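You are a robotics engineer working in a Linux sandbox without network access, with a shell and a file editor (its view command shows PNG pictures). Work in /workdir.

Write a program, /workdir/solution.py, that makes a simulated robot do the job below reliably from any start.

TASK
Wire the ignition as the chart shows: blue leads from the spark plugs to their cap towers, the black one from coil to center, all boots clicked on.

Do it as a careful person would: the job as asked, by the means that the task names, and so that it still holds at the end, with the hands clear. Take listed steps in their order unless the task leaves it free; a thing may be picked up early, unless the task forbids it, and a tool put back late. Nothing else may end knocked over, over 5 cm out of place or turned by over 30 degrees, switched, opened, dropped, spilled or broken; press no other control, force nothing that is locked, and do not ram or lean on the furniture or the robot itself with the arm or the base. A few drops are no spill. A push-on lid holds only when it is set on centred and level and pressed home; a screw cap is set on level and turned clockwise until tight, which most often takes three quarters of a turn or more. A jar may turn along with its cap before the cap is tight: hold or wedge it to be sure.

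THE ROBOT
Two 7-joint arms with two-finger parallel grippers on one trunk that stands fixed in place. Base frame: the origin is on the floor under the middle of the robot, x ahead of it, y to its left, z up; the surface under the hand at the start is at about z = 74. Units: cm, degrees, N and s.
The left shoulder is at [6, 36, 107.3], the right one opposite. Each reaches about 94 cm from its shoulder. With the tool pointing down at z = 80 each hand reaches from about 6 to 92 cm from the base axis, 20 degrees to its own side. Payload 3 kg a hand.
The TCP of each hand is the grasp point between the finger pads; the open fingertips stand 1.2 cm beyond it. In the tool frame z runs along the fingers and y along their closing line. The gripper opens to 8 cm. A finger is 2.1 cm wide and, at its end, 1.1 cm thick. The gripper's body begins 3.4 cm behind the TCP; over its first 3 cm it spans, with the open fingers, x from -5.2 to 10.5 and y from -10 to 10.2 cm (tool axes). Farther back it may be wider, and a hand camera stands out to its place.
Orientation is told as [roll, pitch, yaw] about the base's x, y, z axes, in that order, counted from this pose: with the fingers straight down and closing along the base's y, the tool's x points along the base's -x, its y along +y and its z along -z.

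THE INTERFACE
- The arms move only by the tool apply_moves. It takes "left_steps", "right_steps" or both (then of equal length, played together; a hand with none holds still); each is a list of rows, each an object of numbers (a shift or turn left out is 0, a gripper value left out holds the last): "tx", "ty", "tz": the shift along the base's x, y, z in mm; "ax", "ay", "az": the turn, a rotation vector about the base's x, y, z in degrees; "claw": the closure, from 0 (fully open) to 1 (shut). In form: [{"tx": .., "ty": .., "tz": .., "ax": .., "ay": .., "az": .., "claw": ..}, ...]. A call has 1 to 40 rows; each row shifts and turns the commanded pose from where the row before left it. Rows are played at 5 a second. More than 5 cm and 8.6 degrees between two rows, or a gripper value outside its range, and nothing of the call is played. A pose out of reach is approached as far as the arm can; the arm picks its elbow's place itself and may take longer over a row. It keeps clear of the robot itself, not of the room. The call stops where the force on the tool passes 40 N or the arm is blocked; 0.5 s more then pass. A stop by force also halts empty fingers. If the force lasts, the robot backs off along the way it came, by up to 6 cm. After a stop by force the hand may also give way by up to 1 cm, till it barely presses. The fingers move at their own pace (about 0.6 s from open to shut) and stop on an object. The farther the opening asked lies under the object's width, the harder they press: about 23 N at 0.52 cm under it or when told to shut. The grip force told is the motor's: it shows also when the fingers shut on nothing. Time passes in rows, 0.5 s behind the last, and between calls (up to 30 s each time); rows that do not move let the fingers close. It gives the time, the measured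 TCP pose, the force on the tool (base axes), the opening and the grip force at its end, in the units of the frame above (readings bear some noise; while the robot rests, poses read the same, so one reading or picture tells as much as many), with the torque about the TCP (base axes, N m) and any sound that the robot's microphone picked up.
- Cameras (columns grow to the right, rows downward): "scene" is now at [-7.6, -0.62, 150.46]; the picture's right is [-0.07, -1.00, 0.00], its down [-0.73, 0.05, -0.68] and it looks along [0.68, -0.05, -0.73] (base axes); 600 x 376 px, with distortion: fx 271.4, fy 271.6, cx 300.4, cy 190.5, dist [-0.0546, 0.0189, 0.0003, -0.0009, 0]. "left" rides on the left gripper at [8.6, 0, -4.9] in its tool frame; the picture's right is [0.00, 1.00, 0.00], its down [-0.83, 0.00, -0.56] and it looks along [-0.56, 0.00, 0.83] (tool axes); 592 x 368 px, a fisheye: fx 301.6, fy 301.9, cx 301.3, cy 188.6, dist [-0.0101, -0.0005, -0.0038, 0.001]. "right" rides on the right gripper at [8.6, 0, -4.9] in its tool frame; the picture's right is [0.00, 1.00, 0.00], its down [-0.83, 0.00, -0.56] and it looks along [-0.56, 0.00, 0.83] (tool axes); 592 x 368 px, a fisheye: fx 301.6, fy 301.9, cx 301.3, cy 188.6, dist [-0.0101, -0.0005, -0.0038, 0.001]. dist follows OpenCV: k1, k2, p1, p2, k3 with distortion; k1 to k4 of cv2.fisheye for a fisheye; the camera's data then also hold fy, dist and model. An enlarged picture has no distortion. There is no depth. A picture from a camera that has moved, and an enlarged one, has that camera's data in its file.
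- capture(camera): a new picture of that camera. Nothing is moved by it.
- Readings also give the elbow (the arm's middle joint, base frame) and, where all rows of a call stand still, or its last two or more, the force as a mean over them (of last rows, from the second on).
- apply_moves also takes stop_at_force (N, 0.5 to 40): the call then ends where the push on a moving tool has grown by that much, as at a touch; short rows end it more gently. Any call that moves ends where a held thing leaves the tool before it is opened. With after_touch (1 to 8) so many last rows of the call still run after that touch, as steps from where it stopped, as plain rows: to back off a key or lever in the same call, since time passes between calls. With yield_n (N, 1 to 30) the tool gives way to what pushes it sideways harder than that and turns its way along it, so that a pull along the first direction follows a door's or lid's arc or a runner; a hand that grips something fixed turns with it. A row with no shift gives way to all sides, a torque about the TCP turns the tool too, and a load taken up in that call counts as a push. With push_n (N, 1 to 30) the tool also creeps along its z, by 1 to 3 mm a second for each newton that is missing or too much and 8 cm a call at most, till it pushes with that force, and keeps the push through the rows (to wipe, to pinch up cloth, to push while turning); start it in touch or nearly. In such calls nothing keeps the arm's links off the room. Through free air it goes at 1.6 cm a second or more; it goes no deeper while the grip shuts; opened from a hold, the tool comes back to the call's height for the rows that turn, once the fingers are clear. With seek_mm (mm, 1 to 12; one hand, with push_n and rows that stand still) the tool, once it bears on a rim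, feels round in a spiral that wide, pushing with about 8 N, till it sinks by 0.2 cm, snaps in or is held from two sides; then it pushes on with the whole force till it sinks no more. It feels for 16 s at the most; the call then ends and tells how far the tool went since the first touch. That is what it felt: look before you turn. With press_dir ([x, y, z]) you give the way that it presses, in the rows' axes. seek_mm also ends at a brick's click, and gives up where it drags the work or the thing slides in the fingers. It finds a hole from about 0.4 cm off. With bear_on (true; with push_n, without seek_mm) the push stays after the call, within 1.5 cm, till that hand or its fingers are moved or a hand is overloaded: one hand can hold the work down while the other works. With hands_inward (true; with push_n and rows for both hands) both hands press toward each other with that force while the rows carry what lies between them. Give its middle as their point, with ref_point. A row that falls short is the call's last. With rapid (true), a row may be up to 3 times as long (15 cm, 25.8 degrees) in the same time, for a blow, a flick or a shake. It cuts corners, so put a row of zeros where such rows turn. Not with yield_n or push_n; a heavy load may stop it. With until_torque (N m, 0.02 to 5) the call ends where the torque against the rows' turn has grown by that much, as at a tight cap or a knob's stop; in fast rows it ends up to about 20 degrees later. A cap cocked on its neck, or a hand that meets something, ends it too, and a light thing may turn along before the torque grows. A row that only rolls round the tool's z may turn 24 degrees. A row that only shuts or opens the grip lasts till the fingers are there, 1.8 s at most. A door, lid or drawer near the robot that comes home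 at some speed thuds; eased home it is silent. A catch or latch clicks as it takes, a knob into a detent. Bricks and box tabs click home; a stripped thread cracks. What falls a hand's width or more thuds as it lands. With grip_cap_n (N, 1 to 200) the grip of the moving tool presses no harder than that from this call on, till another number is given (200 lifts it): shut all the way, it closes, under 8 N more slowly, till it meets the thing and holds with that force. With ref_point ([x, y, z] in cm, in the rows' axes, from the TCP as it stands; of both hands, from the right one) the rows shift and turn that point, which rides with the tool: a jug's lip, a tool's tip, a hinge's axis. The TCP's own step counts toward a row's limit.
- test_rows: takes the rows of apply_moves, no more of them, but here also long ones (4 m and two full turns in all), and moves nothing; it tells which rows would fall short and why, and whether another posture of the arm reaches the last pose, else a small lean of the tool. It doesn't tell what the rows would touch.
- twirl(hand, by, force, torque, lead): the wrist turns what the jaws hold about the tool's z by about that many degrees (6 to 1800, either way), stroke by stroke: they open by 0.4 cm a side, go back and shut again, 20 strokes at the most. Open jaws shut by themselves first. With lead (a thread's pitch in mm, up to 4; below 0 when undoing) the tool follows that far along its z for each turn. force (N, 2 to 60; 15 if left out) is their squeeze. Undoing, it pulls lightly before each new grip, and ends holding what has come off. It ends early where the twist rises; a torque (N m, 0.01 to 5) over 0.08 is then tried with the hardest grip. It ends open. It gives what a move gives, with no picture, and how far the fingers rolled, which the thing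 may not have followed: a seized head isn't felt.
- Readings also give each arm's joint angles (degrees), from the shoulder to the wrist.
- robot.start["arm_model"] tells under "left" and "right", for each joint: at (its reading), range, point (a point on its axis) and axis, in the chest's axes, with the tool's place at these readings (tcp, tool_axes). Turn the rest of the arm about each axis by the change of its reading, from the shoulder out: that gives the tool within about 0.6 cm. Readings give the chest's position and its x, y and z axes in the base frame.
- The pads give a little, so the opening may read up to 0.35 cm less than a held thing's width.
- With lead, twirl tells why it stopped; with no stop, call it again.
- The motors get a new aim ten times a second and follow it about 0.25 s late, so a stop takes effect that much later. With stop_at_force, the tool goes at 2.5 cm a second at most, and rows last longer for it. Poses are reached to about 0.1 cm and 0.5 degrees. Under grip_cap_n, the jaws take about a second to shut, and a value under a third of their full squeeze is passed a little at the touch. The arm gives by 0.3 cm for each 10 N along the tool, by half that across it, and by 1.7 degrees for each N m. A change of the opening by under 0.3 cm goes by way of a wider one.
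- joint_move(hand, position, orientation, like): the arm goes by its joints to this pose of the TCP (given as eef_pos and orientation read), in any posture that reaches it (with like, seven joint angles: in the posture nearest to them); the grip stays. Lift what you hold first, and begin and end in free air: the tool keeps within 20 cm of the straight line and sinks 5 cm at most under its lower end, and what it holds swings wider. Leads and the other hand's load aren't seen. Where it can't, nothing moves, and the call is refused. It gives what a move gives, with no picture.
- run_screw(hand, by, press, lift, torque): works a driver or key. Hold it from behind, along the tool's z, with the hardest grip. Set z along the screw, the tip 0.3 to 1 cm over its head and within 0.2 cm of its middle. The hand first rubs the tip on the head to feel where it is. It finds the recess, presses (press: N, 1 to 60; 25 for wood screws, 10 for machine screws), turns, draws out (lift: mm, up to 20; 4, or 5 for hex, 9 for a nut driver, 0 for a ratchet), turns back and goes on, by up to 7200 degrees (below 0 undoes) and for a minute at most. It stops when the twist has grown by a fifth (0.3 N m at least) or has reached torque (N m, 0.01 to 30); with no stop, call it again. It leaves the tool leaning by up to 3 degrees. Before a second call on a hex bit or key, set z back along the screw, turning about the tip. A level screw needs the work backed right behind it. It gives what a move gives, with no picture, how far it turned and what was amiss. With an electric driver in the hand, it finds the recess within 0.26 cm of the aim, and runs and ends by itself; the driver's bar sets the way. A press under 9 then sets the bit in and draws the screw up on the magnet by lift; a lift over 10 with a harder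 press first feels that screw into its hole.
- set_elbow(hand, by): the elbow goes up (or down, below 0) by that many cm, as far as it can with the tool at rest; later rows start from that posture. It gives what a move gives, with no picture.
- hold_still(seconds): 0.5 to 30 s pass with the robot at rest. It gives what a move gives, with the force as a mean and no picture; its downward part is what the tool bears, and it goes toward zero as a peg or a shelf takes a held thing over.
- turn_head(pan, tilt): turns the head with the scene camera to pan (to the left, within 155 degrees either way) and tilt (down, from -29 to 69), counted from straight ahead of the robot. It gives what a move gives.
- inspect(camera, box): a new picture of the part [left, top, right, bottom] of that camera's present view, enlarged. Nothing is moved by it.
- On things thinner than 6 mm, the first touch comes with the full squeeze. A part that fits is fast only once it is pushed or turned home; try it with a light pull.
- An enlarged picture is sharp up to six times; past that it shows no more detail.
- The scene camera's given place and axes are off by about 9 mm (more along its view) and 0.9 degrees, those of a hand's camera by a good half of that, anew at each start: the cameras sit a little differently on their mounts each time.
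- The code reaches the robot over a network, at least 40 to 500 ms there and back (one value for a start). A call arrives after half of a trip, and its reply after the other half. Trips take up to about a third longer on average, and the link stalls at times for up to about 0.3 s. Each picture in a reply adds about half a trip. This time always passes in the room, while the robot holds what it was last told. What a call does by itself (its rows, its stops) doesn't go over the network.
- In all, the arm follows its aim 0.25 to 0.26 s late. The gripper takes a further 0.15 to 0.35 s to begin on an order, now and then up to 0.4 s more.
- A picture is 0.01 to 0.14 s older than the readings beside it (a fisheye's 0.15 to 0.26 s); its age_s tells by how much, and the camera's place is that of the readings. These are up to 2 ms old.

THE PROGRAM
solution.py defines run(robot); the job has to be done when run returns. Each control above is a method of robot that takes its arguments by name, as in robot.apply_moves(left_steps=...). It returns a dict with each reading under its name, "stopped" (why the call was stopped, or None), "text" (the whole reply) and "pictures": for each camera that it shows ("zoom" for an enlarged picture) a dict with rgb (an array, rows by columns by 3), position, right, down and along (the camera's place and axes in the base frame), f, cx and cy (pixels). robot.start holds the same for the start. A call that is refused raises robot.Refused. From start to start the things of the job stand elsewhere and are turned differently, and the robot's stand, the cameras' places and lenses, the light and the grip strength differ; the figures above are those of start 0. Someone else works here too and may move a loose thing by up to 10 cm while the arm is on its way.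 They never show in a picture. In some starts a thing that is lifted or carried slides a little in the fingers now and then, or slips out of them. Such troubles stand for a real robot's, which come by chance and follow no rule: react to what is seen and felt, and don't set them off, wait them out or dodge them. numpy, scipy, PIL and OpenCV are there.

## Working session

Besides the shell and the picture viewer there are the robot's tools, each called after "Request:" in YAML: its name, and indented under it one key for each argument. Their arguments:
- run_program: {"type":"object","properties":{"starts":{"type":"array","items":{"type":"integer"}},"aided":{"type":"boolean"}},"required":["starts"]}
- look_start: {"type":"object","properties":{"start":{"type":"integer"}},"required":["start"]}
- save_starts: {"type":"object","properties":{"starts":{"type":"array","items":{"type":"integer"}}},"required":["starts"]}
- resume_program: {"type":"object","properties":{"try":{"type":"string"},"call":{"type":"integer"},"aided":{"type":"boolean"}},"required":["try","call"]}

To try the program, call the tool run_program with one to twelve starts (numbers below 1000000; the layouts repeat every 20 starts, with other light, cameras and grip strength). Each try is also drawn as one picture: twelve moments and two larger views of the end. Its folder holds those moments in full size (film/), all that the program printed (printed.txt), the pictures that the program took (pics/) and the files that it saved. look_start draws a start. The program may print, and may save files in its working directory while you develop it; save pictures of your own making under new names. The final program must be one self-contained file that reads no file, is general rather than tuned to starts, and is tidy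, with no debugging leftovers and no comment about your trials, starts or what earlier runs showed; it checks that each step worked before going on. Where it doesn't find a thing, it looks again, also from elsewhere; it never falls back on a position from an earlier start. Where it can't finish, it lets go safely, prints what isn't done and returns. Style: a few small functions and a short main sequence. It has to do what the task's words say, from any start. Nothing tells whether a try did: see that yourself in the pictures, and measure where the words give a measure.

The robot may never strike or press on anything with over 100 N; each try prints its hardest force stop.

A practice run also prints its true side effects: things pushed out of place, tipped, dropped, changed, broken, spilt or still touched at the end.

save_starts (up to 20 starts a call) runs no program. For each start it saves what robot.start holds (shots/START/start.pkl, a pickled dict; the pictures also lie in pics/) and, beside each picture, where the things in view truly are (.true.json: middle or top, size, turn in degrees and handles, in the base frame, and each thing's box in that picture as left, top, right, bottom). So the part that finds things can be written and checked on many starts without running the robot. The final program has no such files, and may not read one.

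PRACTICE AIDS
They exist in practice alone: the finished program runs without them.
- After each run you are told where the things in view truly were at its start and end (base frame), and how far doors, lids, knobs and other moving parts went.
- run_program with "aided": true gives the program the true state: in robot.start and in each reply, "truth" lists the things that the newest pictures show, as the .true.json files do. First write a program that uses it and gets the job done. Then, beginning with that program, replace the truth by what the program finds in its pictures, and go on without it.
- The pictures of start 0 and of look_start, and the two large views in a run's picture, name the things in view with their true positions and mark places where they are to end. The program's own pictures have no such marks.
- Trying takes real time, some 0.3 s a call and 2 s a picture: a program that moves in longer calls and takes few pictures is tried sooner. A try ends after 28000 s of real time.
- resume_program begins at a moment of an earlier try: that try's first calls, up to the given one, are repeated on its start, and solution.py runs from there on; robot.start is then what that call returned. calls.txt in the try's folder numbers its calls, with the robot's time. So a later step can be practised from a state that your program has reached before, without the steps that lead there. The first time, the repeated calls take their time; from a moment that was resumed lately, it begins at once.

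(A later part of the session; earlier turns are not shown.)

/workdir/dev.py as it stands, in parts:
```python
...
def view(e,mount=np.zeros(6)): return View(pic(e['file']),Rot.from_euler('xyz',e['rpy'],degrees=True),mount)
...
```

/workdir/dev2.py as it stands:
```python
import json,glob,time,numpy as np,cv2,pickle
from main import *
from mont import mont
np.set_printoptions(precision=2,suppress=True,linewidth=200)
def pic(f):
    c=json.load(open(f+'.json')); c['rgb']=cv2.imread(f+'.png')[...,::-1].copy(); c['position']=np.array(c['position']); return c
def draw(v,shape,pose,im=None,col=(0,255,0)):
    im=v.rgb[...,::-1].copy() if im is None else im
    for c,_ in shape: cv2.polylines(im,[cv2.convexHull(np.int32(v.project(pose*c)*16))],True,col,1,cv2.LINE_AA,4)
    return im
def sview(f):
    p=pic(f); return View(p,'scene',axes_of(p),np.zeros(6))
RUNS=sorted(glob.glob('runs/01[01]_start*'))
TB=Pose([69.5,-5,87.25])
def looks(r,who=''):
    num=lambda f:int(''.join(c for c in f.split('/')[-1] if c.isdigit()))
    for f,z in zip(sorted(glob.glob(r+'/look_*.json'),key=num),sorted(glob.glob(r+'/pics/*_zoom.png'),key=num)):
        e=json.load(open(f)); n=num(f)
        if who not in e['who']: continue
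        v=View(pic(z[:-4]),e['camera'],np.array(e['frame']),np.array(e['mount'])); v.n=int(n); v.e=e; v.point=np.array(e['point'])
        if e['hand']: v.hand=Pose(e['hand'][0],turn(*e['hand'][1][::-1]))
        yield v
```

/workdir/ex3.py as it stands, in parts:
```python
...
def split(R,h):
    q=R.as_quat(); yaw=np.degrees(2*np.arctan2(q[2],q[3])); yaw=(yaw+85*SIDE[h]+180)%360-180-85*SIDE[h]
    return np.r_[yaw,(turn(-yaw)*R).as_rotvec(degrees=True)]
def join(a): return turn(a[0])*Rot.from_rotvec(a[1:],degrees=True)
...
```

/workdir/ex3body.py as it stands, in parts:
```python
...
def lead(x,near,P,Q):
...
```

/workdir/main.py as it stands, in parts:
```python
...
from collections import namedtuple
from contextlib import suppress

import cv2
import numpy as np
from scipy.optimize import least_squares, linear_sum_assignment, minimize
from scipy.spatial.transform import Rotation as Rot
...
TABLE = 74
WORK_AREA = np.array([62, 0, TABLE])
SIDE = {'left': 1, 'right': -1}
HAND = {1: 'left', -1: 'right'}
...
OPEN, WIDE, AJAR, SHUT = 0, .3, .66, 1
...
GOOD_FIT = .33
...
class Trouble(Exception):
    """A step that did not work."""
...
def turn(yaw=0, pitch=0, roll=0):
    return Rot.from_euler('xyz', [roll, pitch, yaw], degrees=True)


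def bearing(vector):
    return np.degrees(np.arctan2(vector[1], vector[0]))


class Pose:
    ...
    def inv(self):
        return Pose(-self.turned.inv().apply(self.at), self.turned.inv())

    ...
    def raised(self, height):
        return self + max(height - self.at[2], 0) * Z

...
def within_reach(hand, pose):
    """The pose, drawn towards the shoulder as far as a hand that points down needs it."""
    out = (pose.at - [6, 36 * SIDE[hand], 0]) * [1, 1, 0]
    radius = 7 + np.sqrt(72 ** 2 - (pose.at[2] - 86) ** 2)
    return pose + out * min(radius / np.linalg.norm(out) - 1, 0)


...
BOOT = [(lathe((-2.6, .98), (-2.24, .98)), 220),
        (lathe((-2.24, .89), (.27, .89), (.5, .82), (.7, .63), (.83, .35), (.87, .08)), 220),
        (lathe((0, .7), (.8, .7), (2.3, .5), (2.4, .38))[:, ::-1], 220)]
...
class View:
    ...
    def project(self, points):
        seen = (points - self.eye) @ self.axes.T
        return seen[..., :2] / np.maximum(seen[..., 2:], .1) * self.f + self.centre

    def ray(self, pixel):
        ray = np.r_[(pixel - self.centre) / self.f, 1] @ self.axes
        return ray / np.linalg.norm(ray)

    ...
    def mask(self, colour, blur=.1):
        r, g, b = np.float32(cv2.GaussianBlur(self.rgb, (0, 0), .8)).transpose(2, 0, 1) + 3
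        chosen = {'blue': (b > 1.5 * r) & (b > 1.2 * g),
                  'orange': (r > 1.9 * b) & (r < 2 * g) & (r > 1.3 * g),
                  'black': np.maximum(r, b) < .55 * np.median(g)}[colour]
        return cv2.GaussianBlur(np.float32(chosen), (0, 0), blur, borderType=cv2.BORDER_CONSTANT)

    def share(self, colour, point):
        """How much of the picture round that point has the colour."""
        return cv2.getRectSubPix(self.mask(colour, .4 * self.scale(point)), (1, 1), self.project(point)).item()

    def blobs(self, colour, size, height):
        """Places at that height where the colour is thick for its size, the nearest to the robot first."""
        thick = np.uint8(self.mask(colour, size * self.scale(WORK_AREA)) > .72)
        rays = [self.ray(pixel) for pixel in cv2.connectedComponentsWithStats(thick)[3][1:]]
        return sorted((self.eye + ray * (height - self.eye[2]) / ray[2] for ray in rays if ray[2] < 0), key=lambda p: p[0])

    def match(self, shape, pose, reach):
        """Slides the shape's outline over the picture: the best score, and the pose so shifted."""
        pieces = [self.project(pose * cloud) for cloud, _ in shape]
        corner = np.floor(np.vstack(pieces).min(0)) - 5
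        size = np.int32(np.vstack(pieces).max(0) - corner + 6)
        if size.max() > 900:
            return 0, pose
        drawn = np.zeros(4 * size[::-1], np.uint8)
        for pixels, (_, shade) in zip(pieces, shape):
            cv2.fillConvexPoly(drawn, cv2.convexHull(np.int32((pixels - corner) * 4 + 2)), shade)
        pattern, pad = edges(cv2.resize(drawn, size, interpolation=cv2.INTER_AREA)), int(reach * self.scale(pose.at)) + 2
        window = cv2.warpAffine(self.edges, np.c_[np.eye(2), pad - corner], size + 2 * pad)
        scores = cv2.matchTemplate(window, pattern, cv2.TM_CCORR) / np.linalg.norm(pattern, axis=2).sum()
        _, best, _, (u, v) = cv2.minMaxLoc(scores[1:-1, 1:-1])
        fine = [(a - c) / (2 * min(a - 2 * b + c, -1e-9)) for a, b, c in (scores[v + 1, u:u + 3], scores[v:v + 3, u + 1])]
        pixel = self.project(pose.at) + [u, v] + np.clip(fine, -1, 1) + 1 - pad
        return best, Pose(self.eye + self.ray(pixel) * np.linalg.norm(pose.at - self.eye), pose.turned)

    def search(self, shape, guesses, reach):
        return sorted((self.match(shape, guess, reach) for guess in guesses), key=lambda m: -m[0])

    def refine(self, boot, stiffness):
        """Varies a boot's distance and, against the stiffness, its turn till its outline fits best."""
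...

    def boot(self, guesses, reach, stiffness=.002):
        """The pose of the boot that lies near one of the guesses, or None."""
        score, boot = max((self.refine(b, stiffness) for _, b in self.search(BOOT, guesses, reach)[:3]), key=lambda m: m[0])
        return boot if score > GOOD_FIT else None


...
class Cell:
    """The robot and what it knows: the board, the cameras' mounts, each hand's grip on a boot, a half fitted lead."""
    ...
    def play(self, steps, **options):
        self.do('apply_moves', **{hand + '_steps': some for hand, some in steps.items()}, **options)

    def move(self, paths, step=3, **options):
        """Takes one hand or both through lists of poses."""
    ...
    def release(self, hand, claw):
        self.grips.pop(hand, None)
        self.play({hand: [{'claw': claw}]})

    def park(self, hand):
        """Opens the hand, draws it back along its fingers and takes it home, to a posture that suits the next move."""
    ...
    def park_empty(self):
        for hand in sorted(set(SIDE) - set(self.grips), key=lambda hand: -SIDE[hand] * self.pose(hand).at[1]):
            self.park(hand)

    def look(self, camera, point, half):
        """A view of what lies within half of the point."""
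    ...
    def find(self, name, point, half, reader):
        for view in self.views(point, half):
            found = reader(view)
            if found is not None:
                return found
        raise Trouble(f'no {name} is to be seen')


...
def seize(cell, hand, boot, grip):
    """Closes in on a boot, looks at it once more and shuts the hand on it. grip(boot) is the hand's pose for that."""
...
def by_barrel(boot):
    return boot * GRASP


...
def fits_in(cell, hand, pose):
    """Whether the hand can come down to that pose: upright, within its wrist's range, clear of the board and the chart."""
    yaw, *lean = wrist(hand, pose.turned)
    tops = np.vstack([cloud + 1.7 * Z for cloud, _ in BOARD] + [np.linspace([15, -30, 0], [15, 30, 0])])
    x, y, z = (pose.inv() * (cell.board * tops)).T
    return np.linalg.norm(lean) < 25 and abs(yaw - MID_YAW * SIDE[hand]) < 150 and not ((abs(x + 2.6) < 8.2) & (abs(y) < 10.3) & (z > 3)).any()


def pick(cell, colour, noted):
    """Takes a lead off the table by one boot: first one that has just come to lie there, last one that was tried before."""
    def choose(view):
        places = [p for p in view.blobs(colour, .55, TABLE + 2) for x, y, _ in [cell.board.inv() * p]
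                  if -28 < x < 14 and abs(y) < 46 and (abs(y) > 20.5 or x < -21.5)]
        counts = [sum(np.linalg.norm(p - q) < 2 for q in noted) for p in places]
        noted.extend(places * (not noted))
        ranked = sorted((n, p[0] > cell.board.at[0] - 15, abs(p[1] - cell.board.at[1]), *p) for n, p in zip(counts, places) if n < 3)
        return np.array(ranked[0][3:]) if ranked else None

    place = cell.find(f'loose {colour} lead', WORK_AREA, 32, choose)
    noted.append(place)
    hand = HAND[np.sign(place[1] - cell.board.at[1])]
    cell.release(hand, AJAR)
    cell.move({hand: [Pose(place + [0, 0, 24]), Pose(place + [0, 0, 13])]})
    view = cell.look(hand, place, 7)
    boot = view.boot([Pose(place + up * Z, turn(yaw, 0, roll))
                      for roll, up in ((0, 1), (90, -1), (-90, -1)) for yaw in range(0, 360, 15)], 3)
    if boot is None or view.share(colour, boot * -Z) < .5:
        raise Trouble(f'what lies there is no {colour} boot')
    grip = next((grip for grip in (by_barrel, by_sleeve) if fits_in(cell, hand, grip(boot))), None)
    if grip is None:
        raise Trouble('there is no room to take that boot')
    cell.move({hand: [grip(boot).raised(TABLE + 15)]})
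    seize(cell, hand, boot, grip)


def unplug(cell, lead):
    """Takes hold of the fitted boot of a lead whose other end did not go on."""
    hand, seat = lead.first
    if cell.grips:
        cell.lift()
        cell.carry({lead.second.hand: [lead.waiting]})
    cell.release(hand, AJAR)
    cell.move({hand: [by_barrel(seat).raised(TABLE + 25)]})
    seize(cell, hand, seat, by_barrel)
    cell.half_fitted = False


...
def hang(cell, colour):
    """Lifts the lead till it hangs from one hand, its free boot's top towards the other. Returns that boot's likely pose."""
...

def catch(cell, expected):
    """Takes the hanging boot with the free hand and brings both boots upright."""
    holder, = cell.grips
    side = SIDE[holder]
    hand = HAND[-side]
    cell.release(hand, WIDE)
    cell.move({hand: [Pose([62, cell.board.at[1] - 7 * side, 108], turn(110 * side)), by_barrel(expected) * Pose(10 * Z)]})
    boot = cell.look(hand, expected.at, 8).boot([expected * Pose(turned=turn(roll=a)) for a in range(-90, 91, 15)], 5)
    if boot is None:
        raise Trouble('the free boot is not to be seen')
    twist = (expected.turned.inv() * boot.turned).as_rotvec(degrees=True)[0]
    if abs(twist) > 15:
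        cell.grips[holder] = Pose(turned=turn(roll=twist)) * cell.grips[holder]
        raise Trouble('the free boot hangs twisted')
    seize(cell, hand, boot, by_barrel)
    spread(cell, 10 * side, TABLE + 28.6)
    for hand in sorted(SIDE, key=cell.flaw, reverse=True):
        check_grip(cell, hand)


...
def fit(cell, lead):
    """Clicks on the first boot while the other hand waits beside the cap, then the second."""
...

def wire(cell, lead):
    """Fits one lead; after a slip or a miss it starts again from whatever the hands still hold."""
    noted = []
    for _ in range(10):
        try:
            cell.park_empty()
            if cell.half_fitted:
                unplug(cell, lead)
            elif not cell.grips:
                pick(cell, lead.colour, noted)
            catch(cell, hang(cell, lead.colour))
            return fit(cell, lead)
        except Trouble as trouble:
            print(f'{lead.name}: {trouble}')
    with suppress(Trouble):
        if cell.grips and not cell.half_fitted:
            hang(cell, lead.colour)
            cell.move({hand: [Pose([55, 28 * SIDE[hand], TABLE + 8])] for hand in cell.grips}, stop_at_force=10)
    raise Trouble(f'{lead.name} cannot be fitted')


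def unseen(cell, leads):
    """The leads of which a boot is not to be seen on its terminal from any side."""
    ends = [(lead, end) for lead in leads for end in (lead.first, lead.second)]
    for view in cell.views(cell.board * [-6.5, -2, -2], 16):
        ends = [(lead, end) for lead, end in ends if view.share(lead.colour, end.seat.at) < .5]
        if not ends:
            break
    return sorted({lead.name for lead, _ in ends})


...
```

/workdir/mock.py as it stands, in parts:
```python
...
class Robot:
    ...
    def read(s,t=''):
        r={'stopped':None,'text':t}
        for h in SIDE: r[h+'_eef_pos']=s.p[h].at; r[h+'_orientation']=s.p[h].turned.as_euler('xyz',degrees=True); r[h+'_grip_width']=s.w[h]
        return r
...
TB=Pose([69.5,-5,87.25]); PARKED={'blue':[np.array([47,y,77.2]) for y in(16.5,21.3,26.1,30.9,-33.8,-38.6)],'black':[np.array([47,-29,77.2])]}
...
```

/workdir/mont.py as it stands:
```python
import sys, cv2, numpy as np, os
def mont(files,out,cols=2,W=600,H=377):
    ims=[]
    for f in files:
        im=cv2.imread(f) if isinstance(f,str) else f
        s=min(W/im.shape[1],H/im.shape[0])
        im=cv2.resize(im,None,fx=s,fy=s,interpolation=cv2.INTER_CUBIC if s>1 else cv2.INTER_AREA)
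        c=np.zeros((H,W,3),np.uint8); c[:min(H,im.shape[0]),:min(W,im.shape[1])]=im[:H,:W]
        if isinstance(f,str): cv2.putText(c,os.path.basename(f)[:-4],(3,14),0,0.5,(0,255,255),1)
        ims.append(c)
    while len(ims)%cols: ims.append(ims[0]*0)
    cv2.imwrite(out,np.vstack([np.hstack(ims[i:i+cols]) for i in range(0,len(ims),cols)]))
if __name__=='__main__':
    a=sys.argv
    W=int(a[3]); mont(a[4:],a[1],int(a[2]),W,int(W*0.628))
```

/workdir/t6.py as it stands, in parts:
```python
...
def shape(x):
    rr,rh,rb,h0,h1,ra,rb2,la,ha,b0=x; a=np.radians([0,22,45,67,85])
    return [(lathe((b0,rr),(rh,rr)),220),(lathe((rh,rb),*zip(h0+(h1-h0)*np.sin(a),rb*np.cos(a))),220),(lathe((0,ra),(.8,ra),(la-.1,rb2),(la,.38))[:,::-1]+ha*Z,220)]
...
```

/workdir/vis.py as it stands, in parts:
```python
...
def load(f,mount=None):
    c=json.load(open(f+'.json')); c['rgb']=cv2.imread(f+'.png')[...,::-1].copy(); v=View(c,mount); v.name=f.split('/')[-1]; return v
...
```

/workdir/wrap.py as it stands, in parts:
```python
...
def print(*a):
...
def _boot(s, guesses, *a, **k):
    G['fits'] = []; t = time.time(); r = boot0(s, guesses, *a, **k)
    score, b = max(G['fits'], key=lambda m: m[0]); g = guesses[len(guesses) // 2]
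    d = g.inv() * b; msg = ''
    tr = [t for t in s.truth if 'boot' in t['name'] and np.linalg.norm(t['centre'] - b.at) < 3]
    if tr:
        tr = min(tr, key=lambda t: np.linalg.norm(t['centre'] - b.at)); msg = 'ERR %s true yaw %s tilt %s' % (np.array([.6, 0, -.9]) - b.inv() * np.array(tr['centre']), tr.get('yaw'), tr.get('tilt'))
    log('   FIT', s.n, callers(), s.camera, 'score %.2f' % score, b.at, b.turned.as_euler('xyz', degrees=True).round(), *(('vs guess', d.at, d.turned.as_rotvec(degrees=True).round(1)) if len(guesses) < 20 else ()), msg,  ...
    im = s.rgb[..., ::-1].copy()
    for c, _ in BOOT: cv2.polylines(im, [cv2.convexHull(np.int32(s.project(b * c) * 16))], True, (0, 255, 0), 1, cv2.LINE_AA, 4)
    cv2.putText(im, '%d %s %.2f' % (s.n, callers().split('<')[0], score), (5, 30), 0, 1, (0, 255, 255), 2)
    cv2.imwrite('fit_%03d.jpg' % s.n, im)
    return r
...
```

```bash
cd /workdir && cp main.py main_v18.py && python3 - <<'E'
s=open('main.py').read()
def rep(a,b):
    global s
    assert s.count(a)==1,(s.count(a),a)
    s=s.replace(a,b)
rep("from scipy.optimize import","from scipy.ndimage import map_coordinates\nfrom scipy.optimize import")
rep('''    def match(self, shape, pose, reach):''','''    def cables(self, colour, middle):
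        """Poses on the table round that point, turned either way along a cable that lies straight and on its own."""
        grid = middle + np.mgrid[-20:20:.25, -24:24:.25, 1:2].reshape(3, -1).T
        points = grid[map_coordinates(self.mask(colour), self.project(grid).T[::-1], order=0) > .5]
        for point in points[::8]:
            near = points[np.linalg.norm(points - point, axis=1) < 4]
            (across, along), axes = np.linalg.eigh(np.cov(near[:, :2].T, bias=True))
            if across < .2 and along > 4:
                yield from (Pose(near.mean(0) + .4 * Z, turn(bearing(way * axes[:, 1]))) for way in (1, -1))

    def match(self, shape, pose, reach):''')
rep('''    def boot(self, guesses, reach, stiffness=.002):
        """The pose of the boot that lies near one of the guesses, or None."""
        score, boot = max((self.refine(b, stiffness) for _, b in self.search(BOOT, guesses, reach)[:3]), key=lambda m: m[0])
        return boot if score > GOOD_FIT else None
''','''    def boot(self, guesses, reach, colour=None, stiffness=.002):
        """The pose of the boot that lies near one of the guesses, or None."""
        likely = (b for _, b in self.search(BOOT, guesses, reach) if not colour or self.share(colour, b * -Z) > .5)
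        score, boot = max((self.refine(b, stiffness) for b in islice(likely, 3)), key=lambda m: m[0], default=(0, None))
        return boot if score > GOOD_FIT else None
''')
rep("from contextlib import suppress\n","from contextlib import suppress\nfrom itertools import islice\n")
a=s.index("def pick(cell"); b=s.index("def unplug(")
s=s[:a]+'''def beside_board(cell, point):
    x, y, _ = cell.board.inv() * point
    return -28 < x < 14 and abs(y) < 60 and (abs(y) > 20.5 or x < -21.5)


def times_in(noted, point):
    return sum(np.linalg.norm(point - other) < 2 for other in noted)


def pick(cell, colour, noted):
    """Takes a lead off the table by one boot: first one that has just come to lie there, last one that was tried before."""
    def choose(view):
        places = [p for p in view.blobs(colour, .55, TABLE + 2) if beside_board(cell, p)]
        noted.extend(places * (not noted))
        return min(places, key=lambda p: (times_in(noted, p), p[0] > cell.board.at[0] - 15, abs(p[1] - cell.board.at[1])), default=None)

    place = cell.find(f'loose {colour} lead', cell.board * [-7, 0, -13], 65, choose)
    noted.append(place)
    hand = HAND[np.sign(place[1] - cell.board.at[1])]
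    cell.release(hand, AJAR)
    cell.move({hand: [Pose(place + [0, 0, 24]), Pose(place + [0, 0, 13])]})
    guesses = [Pose(place + up * Z, turn(yaw, 0, roll)) for roll, up in ((0, 1), (90, -1), (-90, -1)) for yaw in range(0, 360, 15)]
    boot = cell.look(hand, place, 7).boot(guesses, 3, colour)
    if boot is None:
        raise Trouble(f'what lies there is no {colour} boot')
    grip = next((grip for grip in (by_barrel, by_sleeve) if fits_in(cell, hand, grip(boot))), None)
    if grip is None:
        raise Trouble('there is no room to take that boot')
    cell.move({hand: [grip(boot).raised(TABLE + 15)]})
    seize(cell, hand, boot, grip)


def aside(cell, hand, ahead, height):
    """A pose over the open table, beyond the parked leads."""
    return Pose([ahead, cell.board.at[1] + 47 * SIDE[hand], TABLE + height])


def pick_cable(cell, colour, noted):
    """Takes a lead by its cable, near the place that was tried last. Returns the hand that holds it."""
    options, last = [], noted[-1] if noted else WORK_AREA
    for hand, side in SIDE.items():
        middle = aside(cell, hand, 62, 0) * (-11 * side * Y)
        cell.move({hand: [aside(cell, hand, 52, 31)]})
        options += [(hand, pose) for pose in cell.look(hand, middle, 26).cables(colour, middle)
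                    if beside_board(cell, pose.at) and fits_in(cell, hand, pose)]
        cell.park(hand)
    if not options:
        raise Trouble(f'no {colour} cable lies in the open')
    hand, pose = min(options, key=lambda o: (times_in(noted, o[1].at), np.linalg.norm(o[1].at - last)))
    noted.append(pose.at)
    cell.release(hand, WIDE)
    cell.move({hand: [pose + 24 * Z, pose + 6 * Z]})
    cell.move({hand: [pose]}, 1, stop_at_force=10)
    cell.play({hand: [{'claw': SHUT}, {}]})
    if not .2 < cell.now[hand + '_grip_width'] < 1.5:
        raise Trouble('the hand missed the cable')
    cell.move({hand: [pose + 10 * Z]}, 1, stop_at_force=5)
    return hand


def lay_out(cell, colour, noted):
    """Lays a lead down on the open table, where its boots are easy to get at."""
    if cell.grips:
        hang(cell, colour)
    hand, = cell.grips or [pick_cable(cell, colour, noted)]
    cell.move({hand: [aside(cell, hand, 56, 37), aside(cell, hand, 76, 5)]}, 1, stop_at_force=10)
    cell.park(hand)


'''+s[b:]
a=s.index("def catch(cell"); b=s.index("    seize(cell, hand, boot, by_barrel)\n    spread")
s=s[:a]+'''def untwist(cell, hand, colour, expected):
    """Turns the hanging lead till the top of its free boot faces the empty hand. Returns that boot's pose."""
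    holder, = cell.grips
    guesses = [expected * Pose(nearer * Z, turn(roll=roll)) for nearer in (-5, 0, 4) for roll in range(-120, 121, 20)]
    for _ in range(4):
        boot = cell.look(hand, expected.at, 12).boot(guesses, 9, colour)
        if boot is None:
            raise Trouble('the free boot is not to be seen')
        twist = (expected.turned.inv() * boot.turned).as_rotvec(degrees=True)[0]
        if abs(twist) < 15:
            return boot
        cell.move({holder: [within_reach(holder, Pose(expected.at, turn(-twist)) * Pose(-boot.at) * cell.pose(holder))]}, 1)
    raise Trouble('the free boot hangs twisted')


def catch(cell, colour):
    """Hangs the lead, takes its free boot with the other hand and brings both boots upright."""
    expected = hang(cell, colour)
    side, = (SIDE[holder] for holder in cell.grips)
    hand = HAND[-side]
    cell.release(hand, WIDE)
    cell.move({hand: [Pose([62, cell.board.at[1] - 7 * side, 108], turn(110 * side)), by_barrel(expected) * Pose(10 * Z)]})
    boot = untwist(cell, hand, colour, expected)
'''+s[b:]
a=s.index("def wire(cell"); b=s.index("def unseen(")
s=s[:a]+'''def wire(cell, lead):
    """Fits one lead. After a slip or a miss it goes on from what the hands still hold; when stuck it lays the lead out."""
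    noted, stuck = [], 0
    for _ in range(20):
        held = len(cell.grips)
        try:
            cell.park_empty()
            if cell.half_fitted:
                unplug(cell, lead)
            elif stuck == 3:
                lay_out(cell, lead.colour, noted)
            if not cell.grips:
                pick(cell, lead.colour, noted)
            catch(cell, lead.colour)
            return fit(cell, lead)
        except Trouble as trouble:
            print(f'{lead.name}: {trouble}')
            stuck = stuck % 3 + 1 if len(cell.grips) == held else 0
    if cell.grips and not cell.half_fitted:
        lay_out(cell, lead.colour, noted)
    raise Trouble(f'{lead.name} cannot be fitted')


'''+s[b:]
open('main.py','w').write(s)
E
cat mock.py | head -70; grep -h "pop" runs/01[78]*/out.txt | cut -c1-160 | head -5
```

```text
import main,k4,numpy as np,sys
from main import *
np.set_printoptions(precision=1,suppress=True,linewidth=200)
class Robot:
    class Refused(Exception): pass
    def __init__(s):
        s.p={'left':Pose([61,17,111.5]),'right':Pose([52.6,-34.5,105.3])}; s.w={h:8. for h in SIDE}
        s.q={'left':np.array([12.8,4.3,6.2,106.7,-.5,69.1,19.2]),'right':np.array([1.9,-12.6,0,135.6,0,57.1,1.9])}
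        s.start=s.read(); s.n=0; s.rows=0
    def read(s,t=''):
        r={'stopped':None,'text':t}
        for h in SIDE: r[h+'_eef_pos']=s.p[h].at; r[h+'_orientation']=s.p[h].turned.as_euler('xyz',degrees=True); r[h+'_grip_width']=s.w[h]
        return r
    def hold_still(s,seconds): return s.read()
    def joint_move(s,hand,position,orientation,like):
        s.p[hand]=Pose(position); s.q[hand]=k4.step(hand,np.array(like,float),s.p[hand].at,turn())[0]; return s.read()
    def apply_moves(s,left_steps=None,right_steps=None,**kw):
        t=''; s.n+=1
        for h,st in (('left',left_steps),('right',right_steps)):
            if not st: continue
            assert 1<=len(st)<=40; s.rows+=len(st)
            if kw.get('stop_at_force')==20: st=st[:6]; t='heard: snap'
            worst=0; m=99; rng=np.array(k4.M[h]['range'])
            for r in st:
                d=np.array([r.get(k,0) for k in('tx','ty','tz')])/10; a=np.array([r.get(k,0) for k in('ax','ay','az')])
                assert np.linalg.norm(d)<=5 and np.linalg.norm(a)<=8.6,r
                s.p[h]=Pose(s.p[h].at+d,Rot.from_rotvec(a,degrees=True)*s.p[h].turned)
                if 'claw' in r: s.w[h]=max(8*(1-r['claw']),1.75)
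                s.q[h],e=k4.step(h,s.q[h],s.p[h].at,s.p[h].turned); worst=max(worst,e)
                mm=np.minimum(s.q[h]-rng[:,0],rng[:,1]-s.q[h])
                if mm.min()<m: m=mm.min(); j=mm.argmin()+1
            if worst>.1 or m<4 or VERB:
                f=sys._getframe(1); names=[]
                while f: names.append(f.f_code.co_name); f=f.f_back
                print('  ',[n for n in names if n not in('do','play','move','carry','run','<module>','wire')],h,s.p[h].at,wrist(h,s.p[h].turned),'err %.2f margin %d j%d'%(worst,m,j),s.q[h].round().astype(int))
        return s.read(t)
VERB=len(sys.argv)>1
TB=Pose([69.5,-5,87.25]); PARKED={'blue':[np.array([47,y,77.2]) for y in(16.5,21.3,26.1,30.9,-33.8,-38.6)],'black':[np.array([47,-29,77.2])]}
class V:
    def __init__(s,point): s.point=point
    def boot(s,g,reach,stiffness=0):
        if len(g)>20:
            for l in PARKED.values(): l[:]=[p for p in l if np.linalg.norm(p-s.point)>2]
            return LYING.pop(0)(s.point) if LYING else Pose([*s.point[:2],77.2])
        return g[len(g)//2]
    def share(s,c,p): return 1
    def blobs(s,c,size,h): return list(PARKED[c])
LYING=[]
main.Cell.look=lambda s,c,p,h:V(np.array(p))
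main.spot_board=lambda v:TB
main.adjust=lambda *a:(TB,0)
main.read_chart=lambda v,b:[0,4,2,5,1,3]
w=main.wire
def wire(c,l): print(l.name,l.first.hand,l.first.seat.at,round(l.first.seat.yaw()),l.second.seat.at,round(l.second.seat.yaw())); w(c,l)
main.wire=wire
if __name__=='__main__':
    r=Robot(); main.run(r); print(r.n,r.rows)
#496 809.1 spread<hang ('l', [60.17, 8.23, 124.45], [0, -7, -90], [-1, -1, 0], 1.72) ('r', [60.21, -17.86, 124.31], [0, -7, 90], [2, -1, -1], 1.73) heard: pop
#497 969.6 spread<hang ('l', [60.09, 8.04, 124.36], [0, -7, -90], [0, 0, -1], 1.71) ('r', [59.97, -18.0, 124.49], [0, -7, 90], [1, 0, 0], 1.72) heard: pop
#543 1100.5 hang ('l', [58.02, 30.15, 133.46], [0, -7, -90], [0, 0, 0], 1.74) heard: pop
#421 938.3 hang ('r', [58.11, -40.21, 133.84], [0, -7, 91], [0, 1, 0], 1.71) heard: pop
#204 323.1 hang ('r', [58.05, -40.33, 133.46], [0, -7, 90], [-1, 0, 0], 1.71) heard: pop
```

```bash
cd /workdir && cat > t14.py <<'E'
from dev2 import *
import sys
# colour share at the fitted boot in catch views, and wide search on the stored (narrower) pictures
for r in sys.argv[1:]:
    out=open(r+'/out.txt').read().splitlines(); lead=None; col={}
    for l in out:
        if l.startswith('LEAD'): lead='black' if 'coil' in l else 'blue'
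        if l.startswith('   FIT'): col[int(l.split()[1])]=(lead,l)
    for v in looks(r,'catch'):
        if v.e['who']!='catch': continue
        colour,l=col[v.n]
        if colour=='blue' and 'score 0.6' in l and v.n%3: continue
        side=-SIDE[v.camera]; exp=Pose(v.point,turn(90*side,-94))
        g=[exp*Pose(n*Z,turn(roll=a)) for n in (-5,0,4) for a in range(-120,121,20)]
        t=time.time(); b=v.boot(g,9,colour)
        print(r[-7:],v.n,colour,l.split()[5],l[l.index('vs guess'):][:55],'| new',None if b is None else ('%.2f'%v.match(BOOT,b,.3)[0],(exp.inv()*b).at.round(1),(exp.inv()*b).turned.as_rotvec(degrees=True).round(),'%.2f'%v.share(colour,b*-Z)),'%.0fs'%(time.time()-t),flush=True)
E
(python3 t14.py runs/018_start4 runs/017_start0 > a.txt 2>&1 & python3 t14.py runs/017_start3 runs/017_start7 runs/018_start2 > b.txt 2>&1; wait); cat a.txt b.txt | sed 's/array//g' | cut -c1-190
```

```text
_start4 102 blue 0.62 vs guess [-0.06 -0.   -0.69] [-1.5 -1.8 -0.7] ERR [ 0.0 | new ('0.62', ([-0.1, -0. , -0.7]), ([-1., -2., -0.]), '0.97') 10s
_start4 263 blue 0.38 vs guess [-1.24 -1.02 -1.62] [-82.  -13.8 -10.9] ERR [- | new ('0.61', ([ 0.7, -1.2, -3. ]), ([ 4., -2.,  3.]), '0.97') 10s
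_start4 272 blue 0.59 vs guess [ 0.18  1.73 -0.68] [81.4 -5.4 -5.4] ERR [ 0.1 | new ('0.60', ([ 0.1,  1.7, -0.6]), ([81., -6., -5.]), '0.97') 9s
_start4 281 blue 0.38 vs guess [-1.51 -1.32 -1.58] [-83.  -13.   -5.8]  7.3s | new ('0.61', ([ 0.5, -1.5, -3.3]), ([ 3., -4.,  3.]), '0.96') 9s
_start4 290 blue 0.59 vs guess [-0.15  1.55 -0.49] [79.4 -5.5 -4.2] ERR [ 0.0 | new ('0.59', ([-0.1,  1.5, -0.5]), ([80., -5., -3.]), '0.97') 11s
_start4 426 blue 0.63 vs guess [ 0.35 -0.32 -1.84] [  5.8 -14.2   3.5] ERR [  | new ('0.62', ([ 0.3, -0.3, -1.8]), ([  6., -16.,   3.]), '0.96') 10s
_start4 510 blue 0.62 vs guess [-3.21  2.41 -5.8 ] [-18.8  -0.2  -0.9]  6.8s | new ('0.69', ([-3.5,  2.2, -5.1]), ([-15.,  -3.,   1.]), '0.99') 11s
_start4 519 blue 0.56 vs guess [-1.27  3.85 -0.02] [ 83.2  27.8 -35.4]  8.0s | new ('0.67', ([-3.5,  3.8, -4. ]), ([ 3., -3., -1.]), '0.99') 11s
_start4 528 blue 0.66 vs guess [-3.54 -3.49 -3.86] [-76.4  -1.1   7. ]  5.4s | new ('0.66', ([-3.6, -3.5, -3.8]), ([-75.,  -2.,   7.]), '0.99') 12s
_start4 537 blue 0.45 vs guess [-1.46  1.3  -0.06] [-85.4  -4.1   2.2]  5.5s | new ('0.67', ([-3.6,  3.1, -4.8]), ([-1., -2.,  0.]), '0.99') 12s
_start4 546 blue 0.48 vs guess [-1.62 -3.01  1.17] [ 69.8  16.5 -47.2]  7.1s | new ('0.39', ([ 0.8,  7.6, -2.8]), ([ 28., -13.,  -8.]), '1.00') 12s
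_start4 555 blue 0.64 vs guess [-3.76  3.95 -3.11] [13.6 -4.3 -2.3]  6.7s | new ('0.65', ([-3.5,  4.1, -3.6]), ([14., -2., -1.]), '0.99') 13s
_start4 578 blue 0.36 vs guess [-0.71 -1.84  1.73] [-81.8   0.1  15.2]  5.6s | new ('0.61', ([ 2.3, -0.4, -1.1]), ([-7.,  1., 14.]), '0.94') 12s
_start4 596 blue 0.38 vs guess [2.52 4.62 3.3 ] [-67.5 -18.1  26.7]  5.3s | new ('0.58', ([ 3.2, -0.3, -2.5]), ([ 4., -1., 15.]), '0.97') 10s
_start0 81 blue 0.60 vs guess [-0.23 -0.1  -0.12] [ 1.5 -2.   0.4] ERR [ 0.1 | new ('0.60', ([-0.2, -0.1, -0.1]), ([ 1., -2.,  0.]), '0.98') 11s
_start0 207 blue 0.61 vs guess [-0.08 -0.08 -0.06] [-0.2  1.1 -0.2] ERR [ 0.1 | new ('0.61', ([-0.1, -0.1, -0.1]), ([-0.,  1., -0.]), '0.97') 10s
_start0 393 blue 0.61 vs guess [-0.2  -0.06 -0.1 ] [ 0.7 -2.2 -0.6] ERR [ 0.1 | new ('0.61', ([-0.2, -0.1, -0.1]), ([ 1., -2., -1.]), '0.98') 12s
_start0 455 black 0.57 vs guess [ 0.44 -0.02  0.6 ] [0.9 5.8 0.7]  5.3s | new ('0.56', ([ 0.4, -0. ,  0.6]), ([1., 6., 1.]), '0.97') 10s
_start0 506 black 0.56 vs guess [ 0.3  -0.19 -0.77] [1.4 4.1 1. ]  5.5s | new ('0.56', ([ 0.3, -0.2, -0.8]), ([1., 4., 1.]), '0.97') 9s
_start3 84 blue 0.60 vs guess [-0.68 -0.04 -0.01] [-0.1 -1.5  0.2] ERR [ 0.2 | new ('0.60', ([-0.7, -0. , -0. ]), ([-0., -2.,  0.]), '0.98') 10s
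_start3 146 blue 0.59 vs guess [-0.31  0.01  0.1 ] [ 0.2 -0.8 -0. ] ERR [ 0.2 | new ('0.59', ([-0.3,  0. ,  0.1]), ([ 0., -1., -0.]), '0.98') 11s
_start3 270 blue 0.59 vs guess [-0.13 -0.64 -0.03] [ 2.4 -0.5  0.3] ERR [ 0.1 | new ('0.59', ([-0.1, -0.6, -0. ]), ([ 2., -0.,  0.]), '0.98') 10s
_start3 456 black 0.60 vs guess [-0.17  0.16  0.3 ] [-1.   2.8  0.3]  6.1s | new ('0.59', ([-0.2,  0.2,  0.3]), ([-1.,  2.,  1.]), '0.97') 11s
_start3 507 black 0.59 vs guess [ 0.62 -0.01 -0.76] [0.2 4.2 0.3]  5.6s | new ('0.58', ([ 0.6, -0. , -0.8]), ([0., 4., 0.]), '0.97') 10s
_start7 84 blue 0.63 vs guess [-0.8  -0.06 -0.44] [ 0.5  2.  -0.8] ERR [ 0.2 | new ('0.63', ([-0.8, -0.1, -0.4]), ([ 0.,  2., -1.]), '0.97') 10s
_start7 210 blue 0.61 vs guess [-0.28 -0.14 -0.01] [-0.  -0.8 -0.3] ERR [ 0.1 | new ('0.61', ([-0.3, -0.1, -0. ]), ([ 0., -0., -0.]), '0.96') 11s
_start7 396 blue 0.61 vs guess [-0.12 -0.2  -0.05] [ 0.5 -1.2 -1. ] ERR [ 0.1 | new ('0.61', ([-0.1, -0.2, -0.1]), ([ 0., -1., -1.]), '0.97') 11s
_start7 458 black 0.57 vs guess [-0.31 -0.01  0.11] [-0.9  3.8  0.3]  5.2s | new ('0.57', ([-0.3, -0. ,  0.1]), ([-1.,  4.,  0.]), '0.97') 11s
_start2 127 blue 0.57 vs guess [ 0.97 -0.29 -0.24] [17.3 -2.9 -3.2] ERR [ 0.1 | new ('0.57', ([ 1.1, -0.3, -0.3]), ([18., -1., -3.]), '0.98') 11s
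_start2 136 blue 0.57 vs guess [ 1.34 -0.07 -0.06] [ 0.9 -1.3 -2.1] ERR [ 0.3 | new ('0.57', ([ 1.4, -0.1, -0.1]), ([ 1., -1., -2.]), '0.98') 12s
_start2 159 blue 0.60 vs guess [0.2  0.29 0.05] [-1.   7.2 -6.1] ERR [ 0.15   | new ('0.59', ([0.2, 0.3, 0.1]), ([-1.,  7., -6.]), '0.97') 14s
_start2 364 blue 0.59 vs guess [-0.35 -0.36 -0.24] [ 0.4 -0.4  0.2] ERR [ 0.1 | new ('0.59', ([-0.4, -0.4, -0.2]), ([-0., -1., -0.]), '0.98') 12s
_start2 444 blue 0.62 vs guess [-0.09 -0.35  0.09] [0.7 1.1 0.2]  6.9s | new ('0.62', ([-0.1, -0.4,  0.1]), ([1., 1., 0.]), '0.97') 12s
_start2 548 blue 0.47 vs guess [-0.89 -3.31  0.07] [ 69.4  15.9 -48.5]  6.7s | new ('0.57', ([ 1.3,  4.8, -1.9]), ([-38.,  12.,  -1.]), '0.99') 9s
_start2 557 blue 0.47 vs guess [-0.19 -2.4  -0.53] [-89.7  34.9  27.9]  5.1s | new ('0.66', ([ 1.3,  0.6, -5.1]), ([-105.,   10.,   -2.]), '0.99') 11s
_start2 566 blue 0.56 vs guess [1.29 5.   0.38] [-16.6  14.    0.6] ERR [ 0.  | new ('0.56', ([1.4, 5. , 0.2]), ([-15.,  11.,   2.]), '0.99') 12s
_start2 575 blue 0.58 vs guess [1.36 4.78 1.47] [-1.  12.9  0.4] ERR [ 0.02 - | new ('0.55', ([1.4, 4.8, 1.5]), ([-1., 13.,  0.]), '0.99') 12s
_start2 598 blue 0.38 vs guess [-0.77  1.23  1.66] [92.2 13.8 -8.6]  6.1s | new ('0.60', ([ 2.3, -0.3, -0.7]), ([-0.,  5., 27.]), '0.96') 12s
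_start2 607 blue 0.55 vs guess [ 2.26 -0.27  0.17] [-84.   -4.4   6.3] ERR [0 | new ('0.54', ([ 3.5, -0.2, -1.1]), ([-94.,  27.,  18.]), '0.99') 10s
_start2 616 blue 0.43 vs guess [3.62 0.1  2.27] [  5.6 -21.4   2.8]  9.2s | new ('0.60', ([ 1.9,  0.1, -0.8]), ([-8.,  5., 27.]), '0.96') 10s
_start2 639 blue 0.39 vs guess [-0.03  1.5   0.69] [92.7  7.4 -2.9]  5.6s | new ('0.50', ([ 4.4,  0.1, -2.8]), ([-7., 22., 16.]), '0.98') 9s
_start2 648 blue 0.59 vs guess [ 2.84 -2.3  -0.31] [ 71.5   8.7 -32. ] ERR [  | new ('0.53', ([ 2.1, -0.3,  0.2]), ([-97., -15., -14.]), '0.98') 9s
```

```bash
cd /workdir && cat > t15.py <<'E'
from dev2 import *
class C: board=TB
ims=[]
for r,cam in (('1','left'),('5','left'),('9','right'),('10','right'),('10','left')):
    vs=[v for v in looks('runs/018_start'+r,'views<find<pick') if v.camera==cam]
    if not vs: continue
    v=vs[0]; mid=aside(C,cam,62,0)*(-11*SIDE[cam]*Y); t=time.time()
    ps=list(v.cables('blue',mid)); im=v.rgb[...,::-1].copy()
    for p in ps[::2]:
        ok=beside_board(C,p.at) and (fits_in(C,cam,p) or fits_in(C,cam,p*Pose(turned=turn(180))))
        cv2.line(im,*[tuple(np.int32(v.project(p*(k*Y))).tolist()) for k in(-1,1)],(0,255,0) if ok else (0,0,255),2)
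    print(r,cam,len(ps),time.time()-t,im.shape); f='tmp%d.jpg'%len(ims); cv2.imwrite(f,cv2.resize(im,(700,700*im.shape[0]//im.shape[1]))); ims.append(f)
import os; os.system('python3 mont.py m.jpg 3 600 '+' '.join(ims))
E
python3 t15.py
python3 - <<'E'
s=open('/workdir/mock.py').read()
s=s.replace('''    def boot(s,g,reach,stiffness=0):
        if len(g)>20:''','''    def cables(s,c,m): return [Pose(m+[-8,-10*np.sign(m[1]),1.4],turn(y)) for y in (30,-150)]
    def boot(s,g,reach,colour=None,stiffness=0):
        if len(g)==39: return g[19]*(HANG.pop(0) if HANG else Pose())
        if len(g)>20:''').replace("LYING=[]","LYING=[]; HANG=[]")
open('/workdir/mock.py','w').write(s)
E
python3 mock.py | tail -22; cat m2.py
```

```text
1 left 58 0.04971027374267578 (592, 592, 3)
5 left 42 0.0505070686340332 (592, 592, 3)
10 right 128 0.07043576240539551 (592, 592, 3)
10 left 0 0.014538288116455078 (592, 592, 3)
lead 3 left [55.5 -2.7 83. ] 28 [73.8 -2.5 88.1] 105
lead 6 right [ 55.5 -16.5  83. ] 8 [73.8 -7.5 88.1] -80
lead 5 left [ 55.5 -11.9  83. ] 28 [69.5  0.  88.1] 105
lead 2 right [55.5  1.9 83. ] -28 [ 69.5 -10.   88.1] -105
lead 1 left [55.5  6.5 83. ] 28 [65.2 -2.5 88.1] 105
lead 4 right [55.5 -7.3 83. ] -27 [65.2 -7.5 88.1] -105
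coil lead left [69.5 -5.  90. ] -110 [ 70.5 -19.5  88.8] 180
All seven leads are clicked on.
225 1690
import mock,main,sys
from mock import *
for y in (24,-36):
  for roll in (90,-90):
    for yaw in (0,45,90,135,180,-135,-90,-45):
        print('case',y,roll,yaw)
        r=Robot(); c=Cell(r); c.board=TB; c.park_empty()
        PARKED['blue'][:]=[np.array([55,y,75.])]; LYING[:]=[lambda p:Pose([*p[:2],74.9],turn(yaw,0,roll))]
        try:
            pick(c,'blue',[])
            for i in range(2):
                try: catch(c,hang(c,'blue'))
                except Trouble as t:
                    if 'better' not in str(t): raise
        except Trouble as t: print('   T',t)
```

View /workdir/m.jpg

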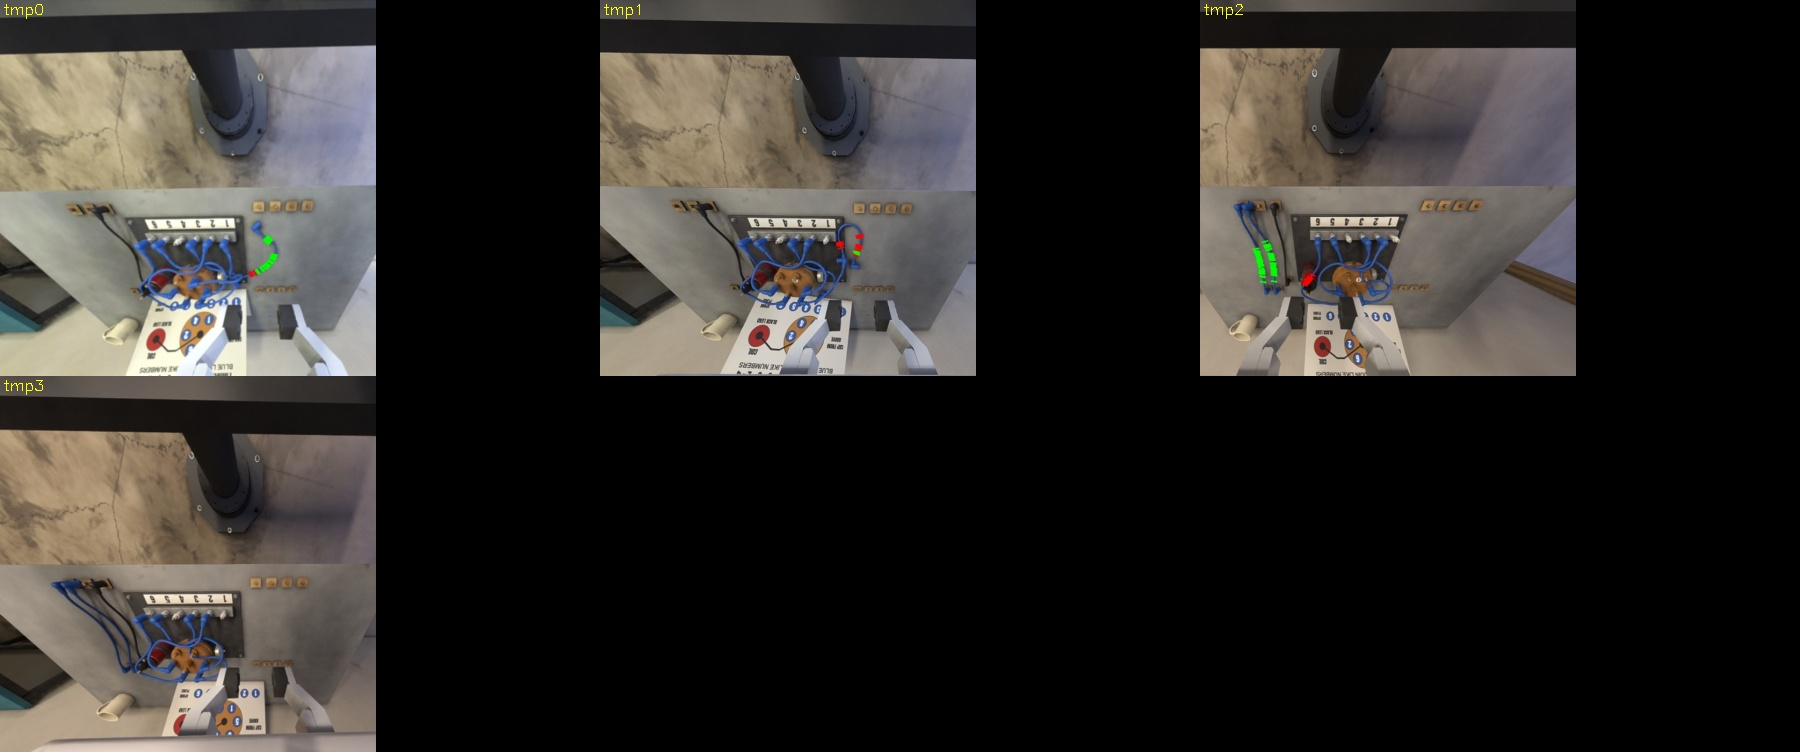

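```bash
cd /workdir && python3 - <<'E'
import json,glob,collections
d=collections.defaultdict(set)
for f in glob.glob('shots/*/pics/*.true.json'):
    for t in json.load(open(f))['things']:
        if not any(k in t['name'] for k in('lead','plug','tower')): d[t['name']].add((tuple(t['centre']),tuple(t.get('size',[]))))
for k,v in d.items(): print(k,len(v),sorted(v)[:4])
from dev2 import *
v=[v for v in looks('runs/018_start10','views<find<pick') if v.camera=='right'][0]
for px in ((1243-1200,328),):
    r=v.ray(np.array(px)*592/376)
    for z in (74,79,83): print(v.eye+r*(z-v.eye[2])/r[2])
E
python3 mont.py m.jpg 4 450 $(for s in 0 3 5 7 9 12 15 18; do echo shots/$s/pics/000_right.png; done)
```

```text
[114.68 -60.84  74.  ]
[105.38 -55.16  79.  ]
[ 97.93 -50.61  83.  ]
```

View /workdir/m.jpg

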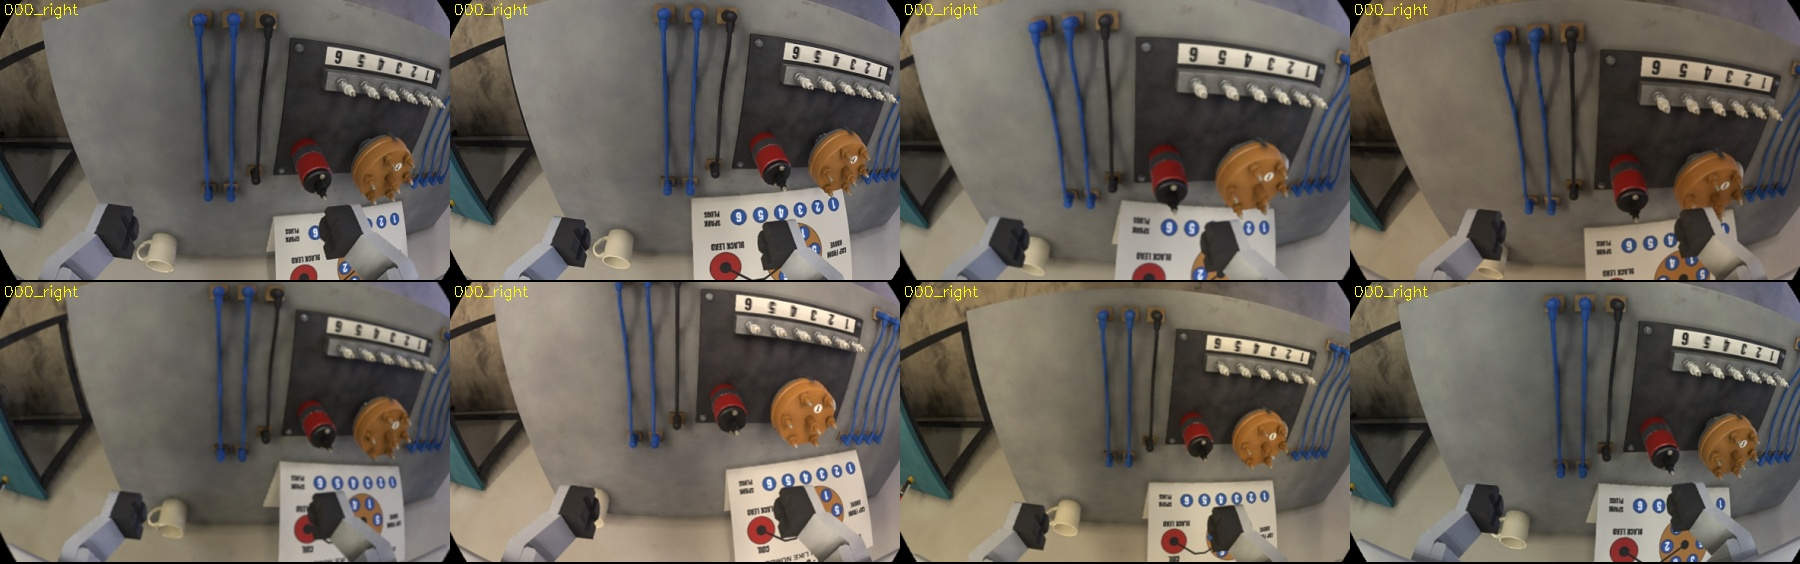

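```bash
cd /workdir && cat > m3.py <<'E'
import mock,main,sys
from mock import *
for y in (24,-36):
    print('lay out',y)
    r=Robot(); c=Cell(r); c.board=TB; c.park_empty(); play=c.play
    def p2(steps,**k):
        play(steps,**k)
        for h in steps:
            if steps[h][0].get('claw')==1: c.now[h+'_grip_width']=.6
    c.play=p2
    lay_out(c,'blue',[np.array([55,y,75.])])
    for at,rv in (((0,0,0),(14,0,0)),((0,0,0),(-14,0,0)),((0,4,-4),(14,15,0)),((0,-4,-4),(-14,15,0)),((0,4,-4),(14,-15,0)),((0,-4,-4),(-14,-15,0)),((3,0,-3),(-14,0,27)),((3,0,-3),(14,0,27)),((3,0,-3),(-14,0,-27)),((3,0,-3),(14,0,-27)),((-3,4,-5),(80,0,0)),((-3,-4,-5),(-80,0,0))):
        print('case',y,at,rv)
        r=Robot(); c=Cell(r); c.board=TB; c.park_empty()
        PARKED['blue'][:]=[np.array([47,y,77.])]; HANG[:]=[Pose(at,Rot.from_rotvec(rv,degrees=True))]
        try: pick(c,'blue',[]); catch(c,'blue')
        except Trouble as t: print('   T',t)
E
python3 m3.py 2>&1 | cut -c1-190
```

```text
lay out 24
case 24 (0, 0, 0) (14, 0, 0)
case 24 (0, 0, 0) (-14, 0, 0)
case 24 (0, 4, -4) (14, 15, 0)
case 24 (0, -4, -4) (-14, 15, 0)
case 24 (0, 4, -4) (14, -15, 0)
case 24 (0, -4, -4) (-14, -15, 0)
case 24 (3, 0, -3) (-14, 0, 27)
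case 24 (3, 0, -3) (14, 0, 27)
case 24 (3, 0, -3) (-14, 0, -27)
case 24 (3, 0, -3) (14, 0, -27)
case 24 (-3, 4, -5) (80, 0, 0)
   ['untwist', 'catch'] left [ 61.4  16.8 136.1] [-170.    0.   -7.    0.] err 0.59 margin 26 j4 [   9   29   18   33   -6  125 -147]
case 24 (-3, -4, -5) (-80, 0, 0)
lay out -36
case -36 (0, 0, 0) (14, 0, 0)
case -36 (0, 0, 0) (-14, 0, 0)
case -36 (0, 4, -4) (14, 15, 0)
case -36 (0, -4, -4) (-14, 15, 0)
case -36 (0, 4, -4) (14, -15, 0)
case -36 (0, -4, -4) (-14, -15, 0)
case -36 (3, 0, -3) (-14, 0, 27)
case -36 (3, 0, -3) (14, 0, 27)
case -36 (3, 0, -3) (-14, 0, -27)
case -36 (3, 0, -3) (14, 0, -27)
case -36 (-3, 4, -5) (80, 0, 0)
case -36 (-3, -4, -5) (-80, 0, 0)
   ['untwist', 'catch'] right [ 63.8 -25.7 136.1] [170.  -0.  -7.   0.] err 0.71 margin 20 j4 [   7   26    4   37    1  123 -159]
```

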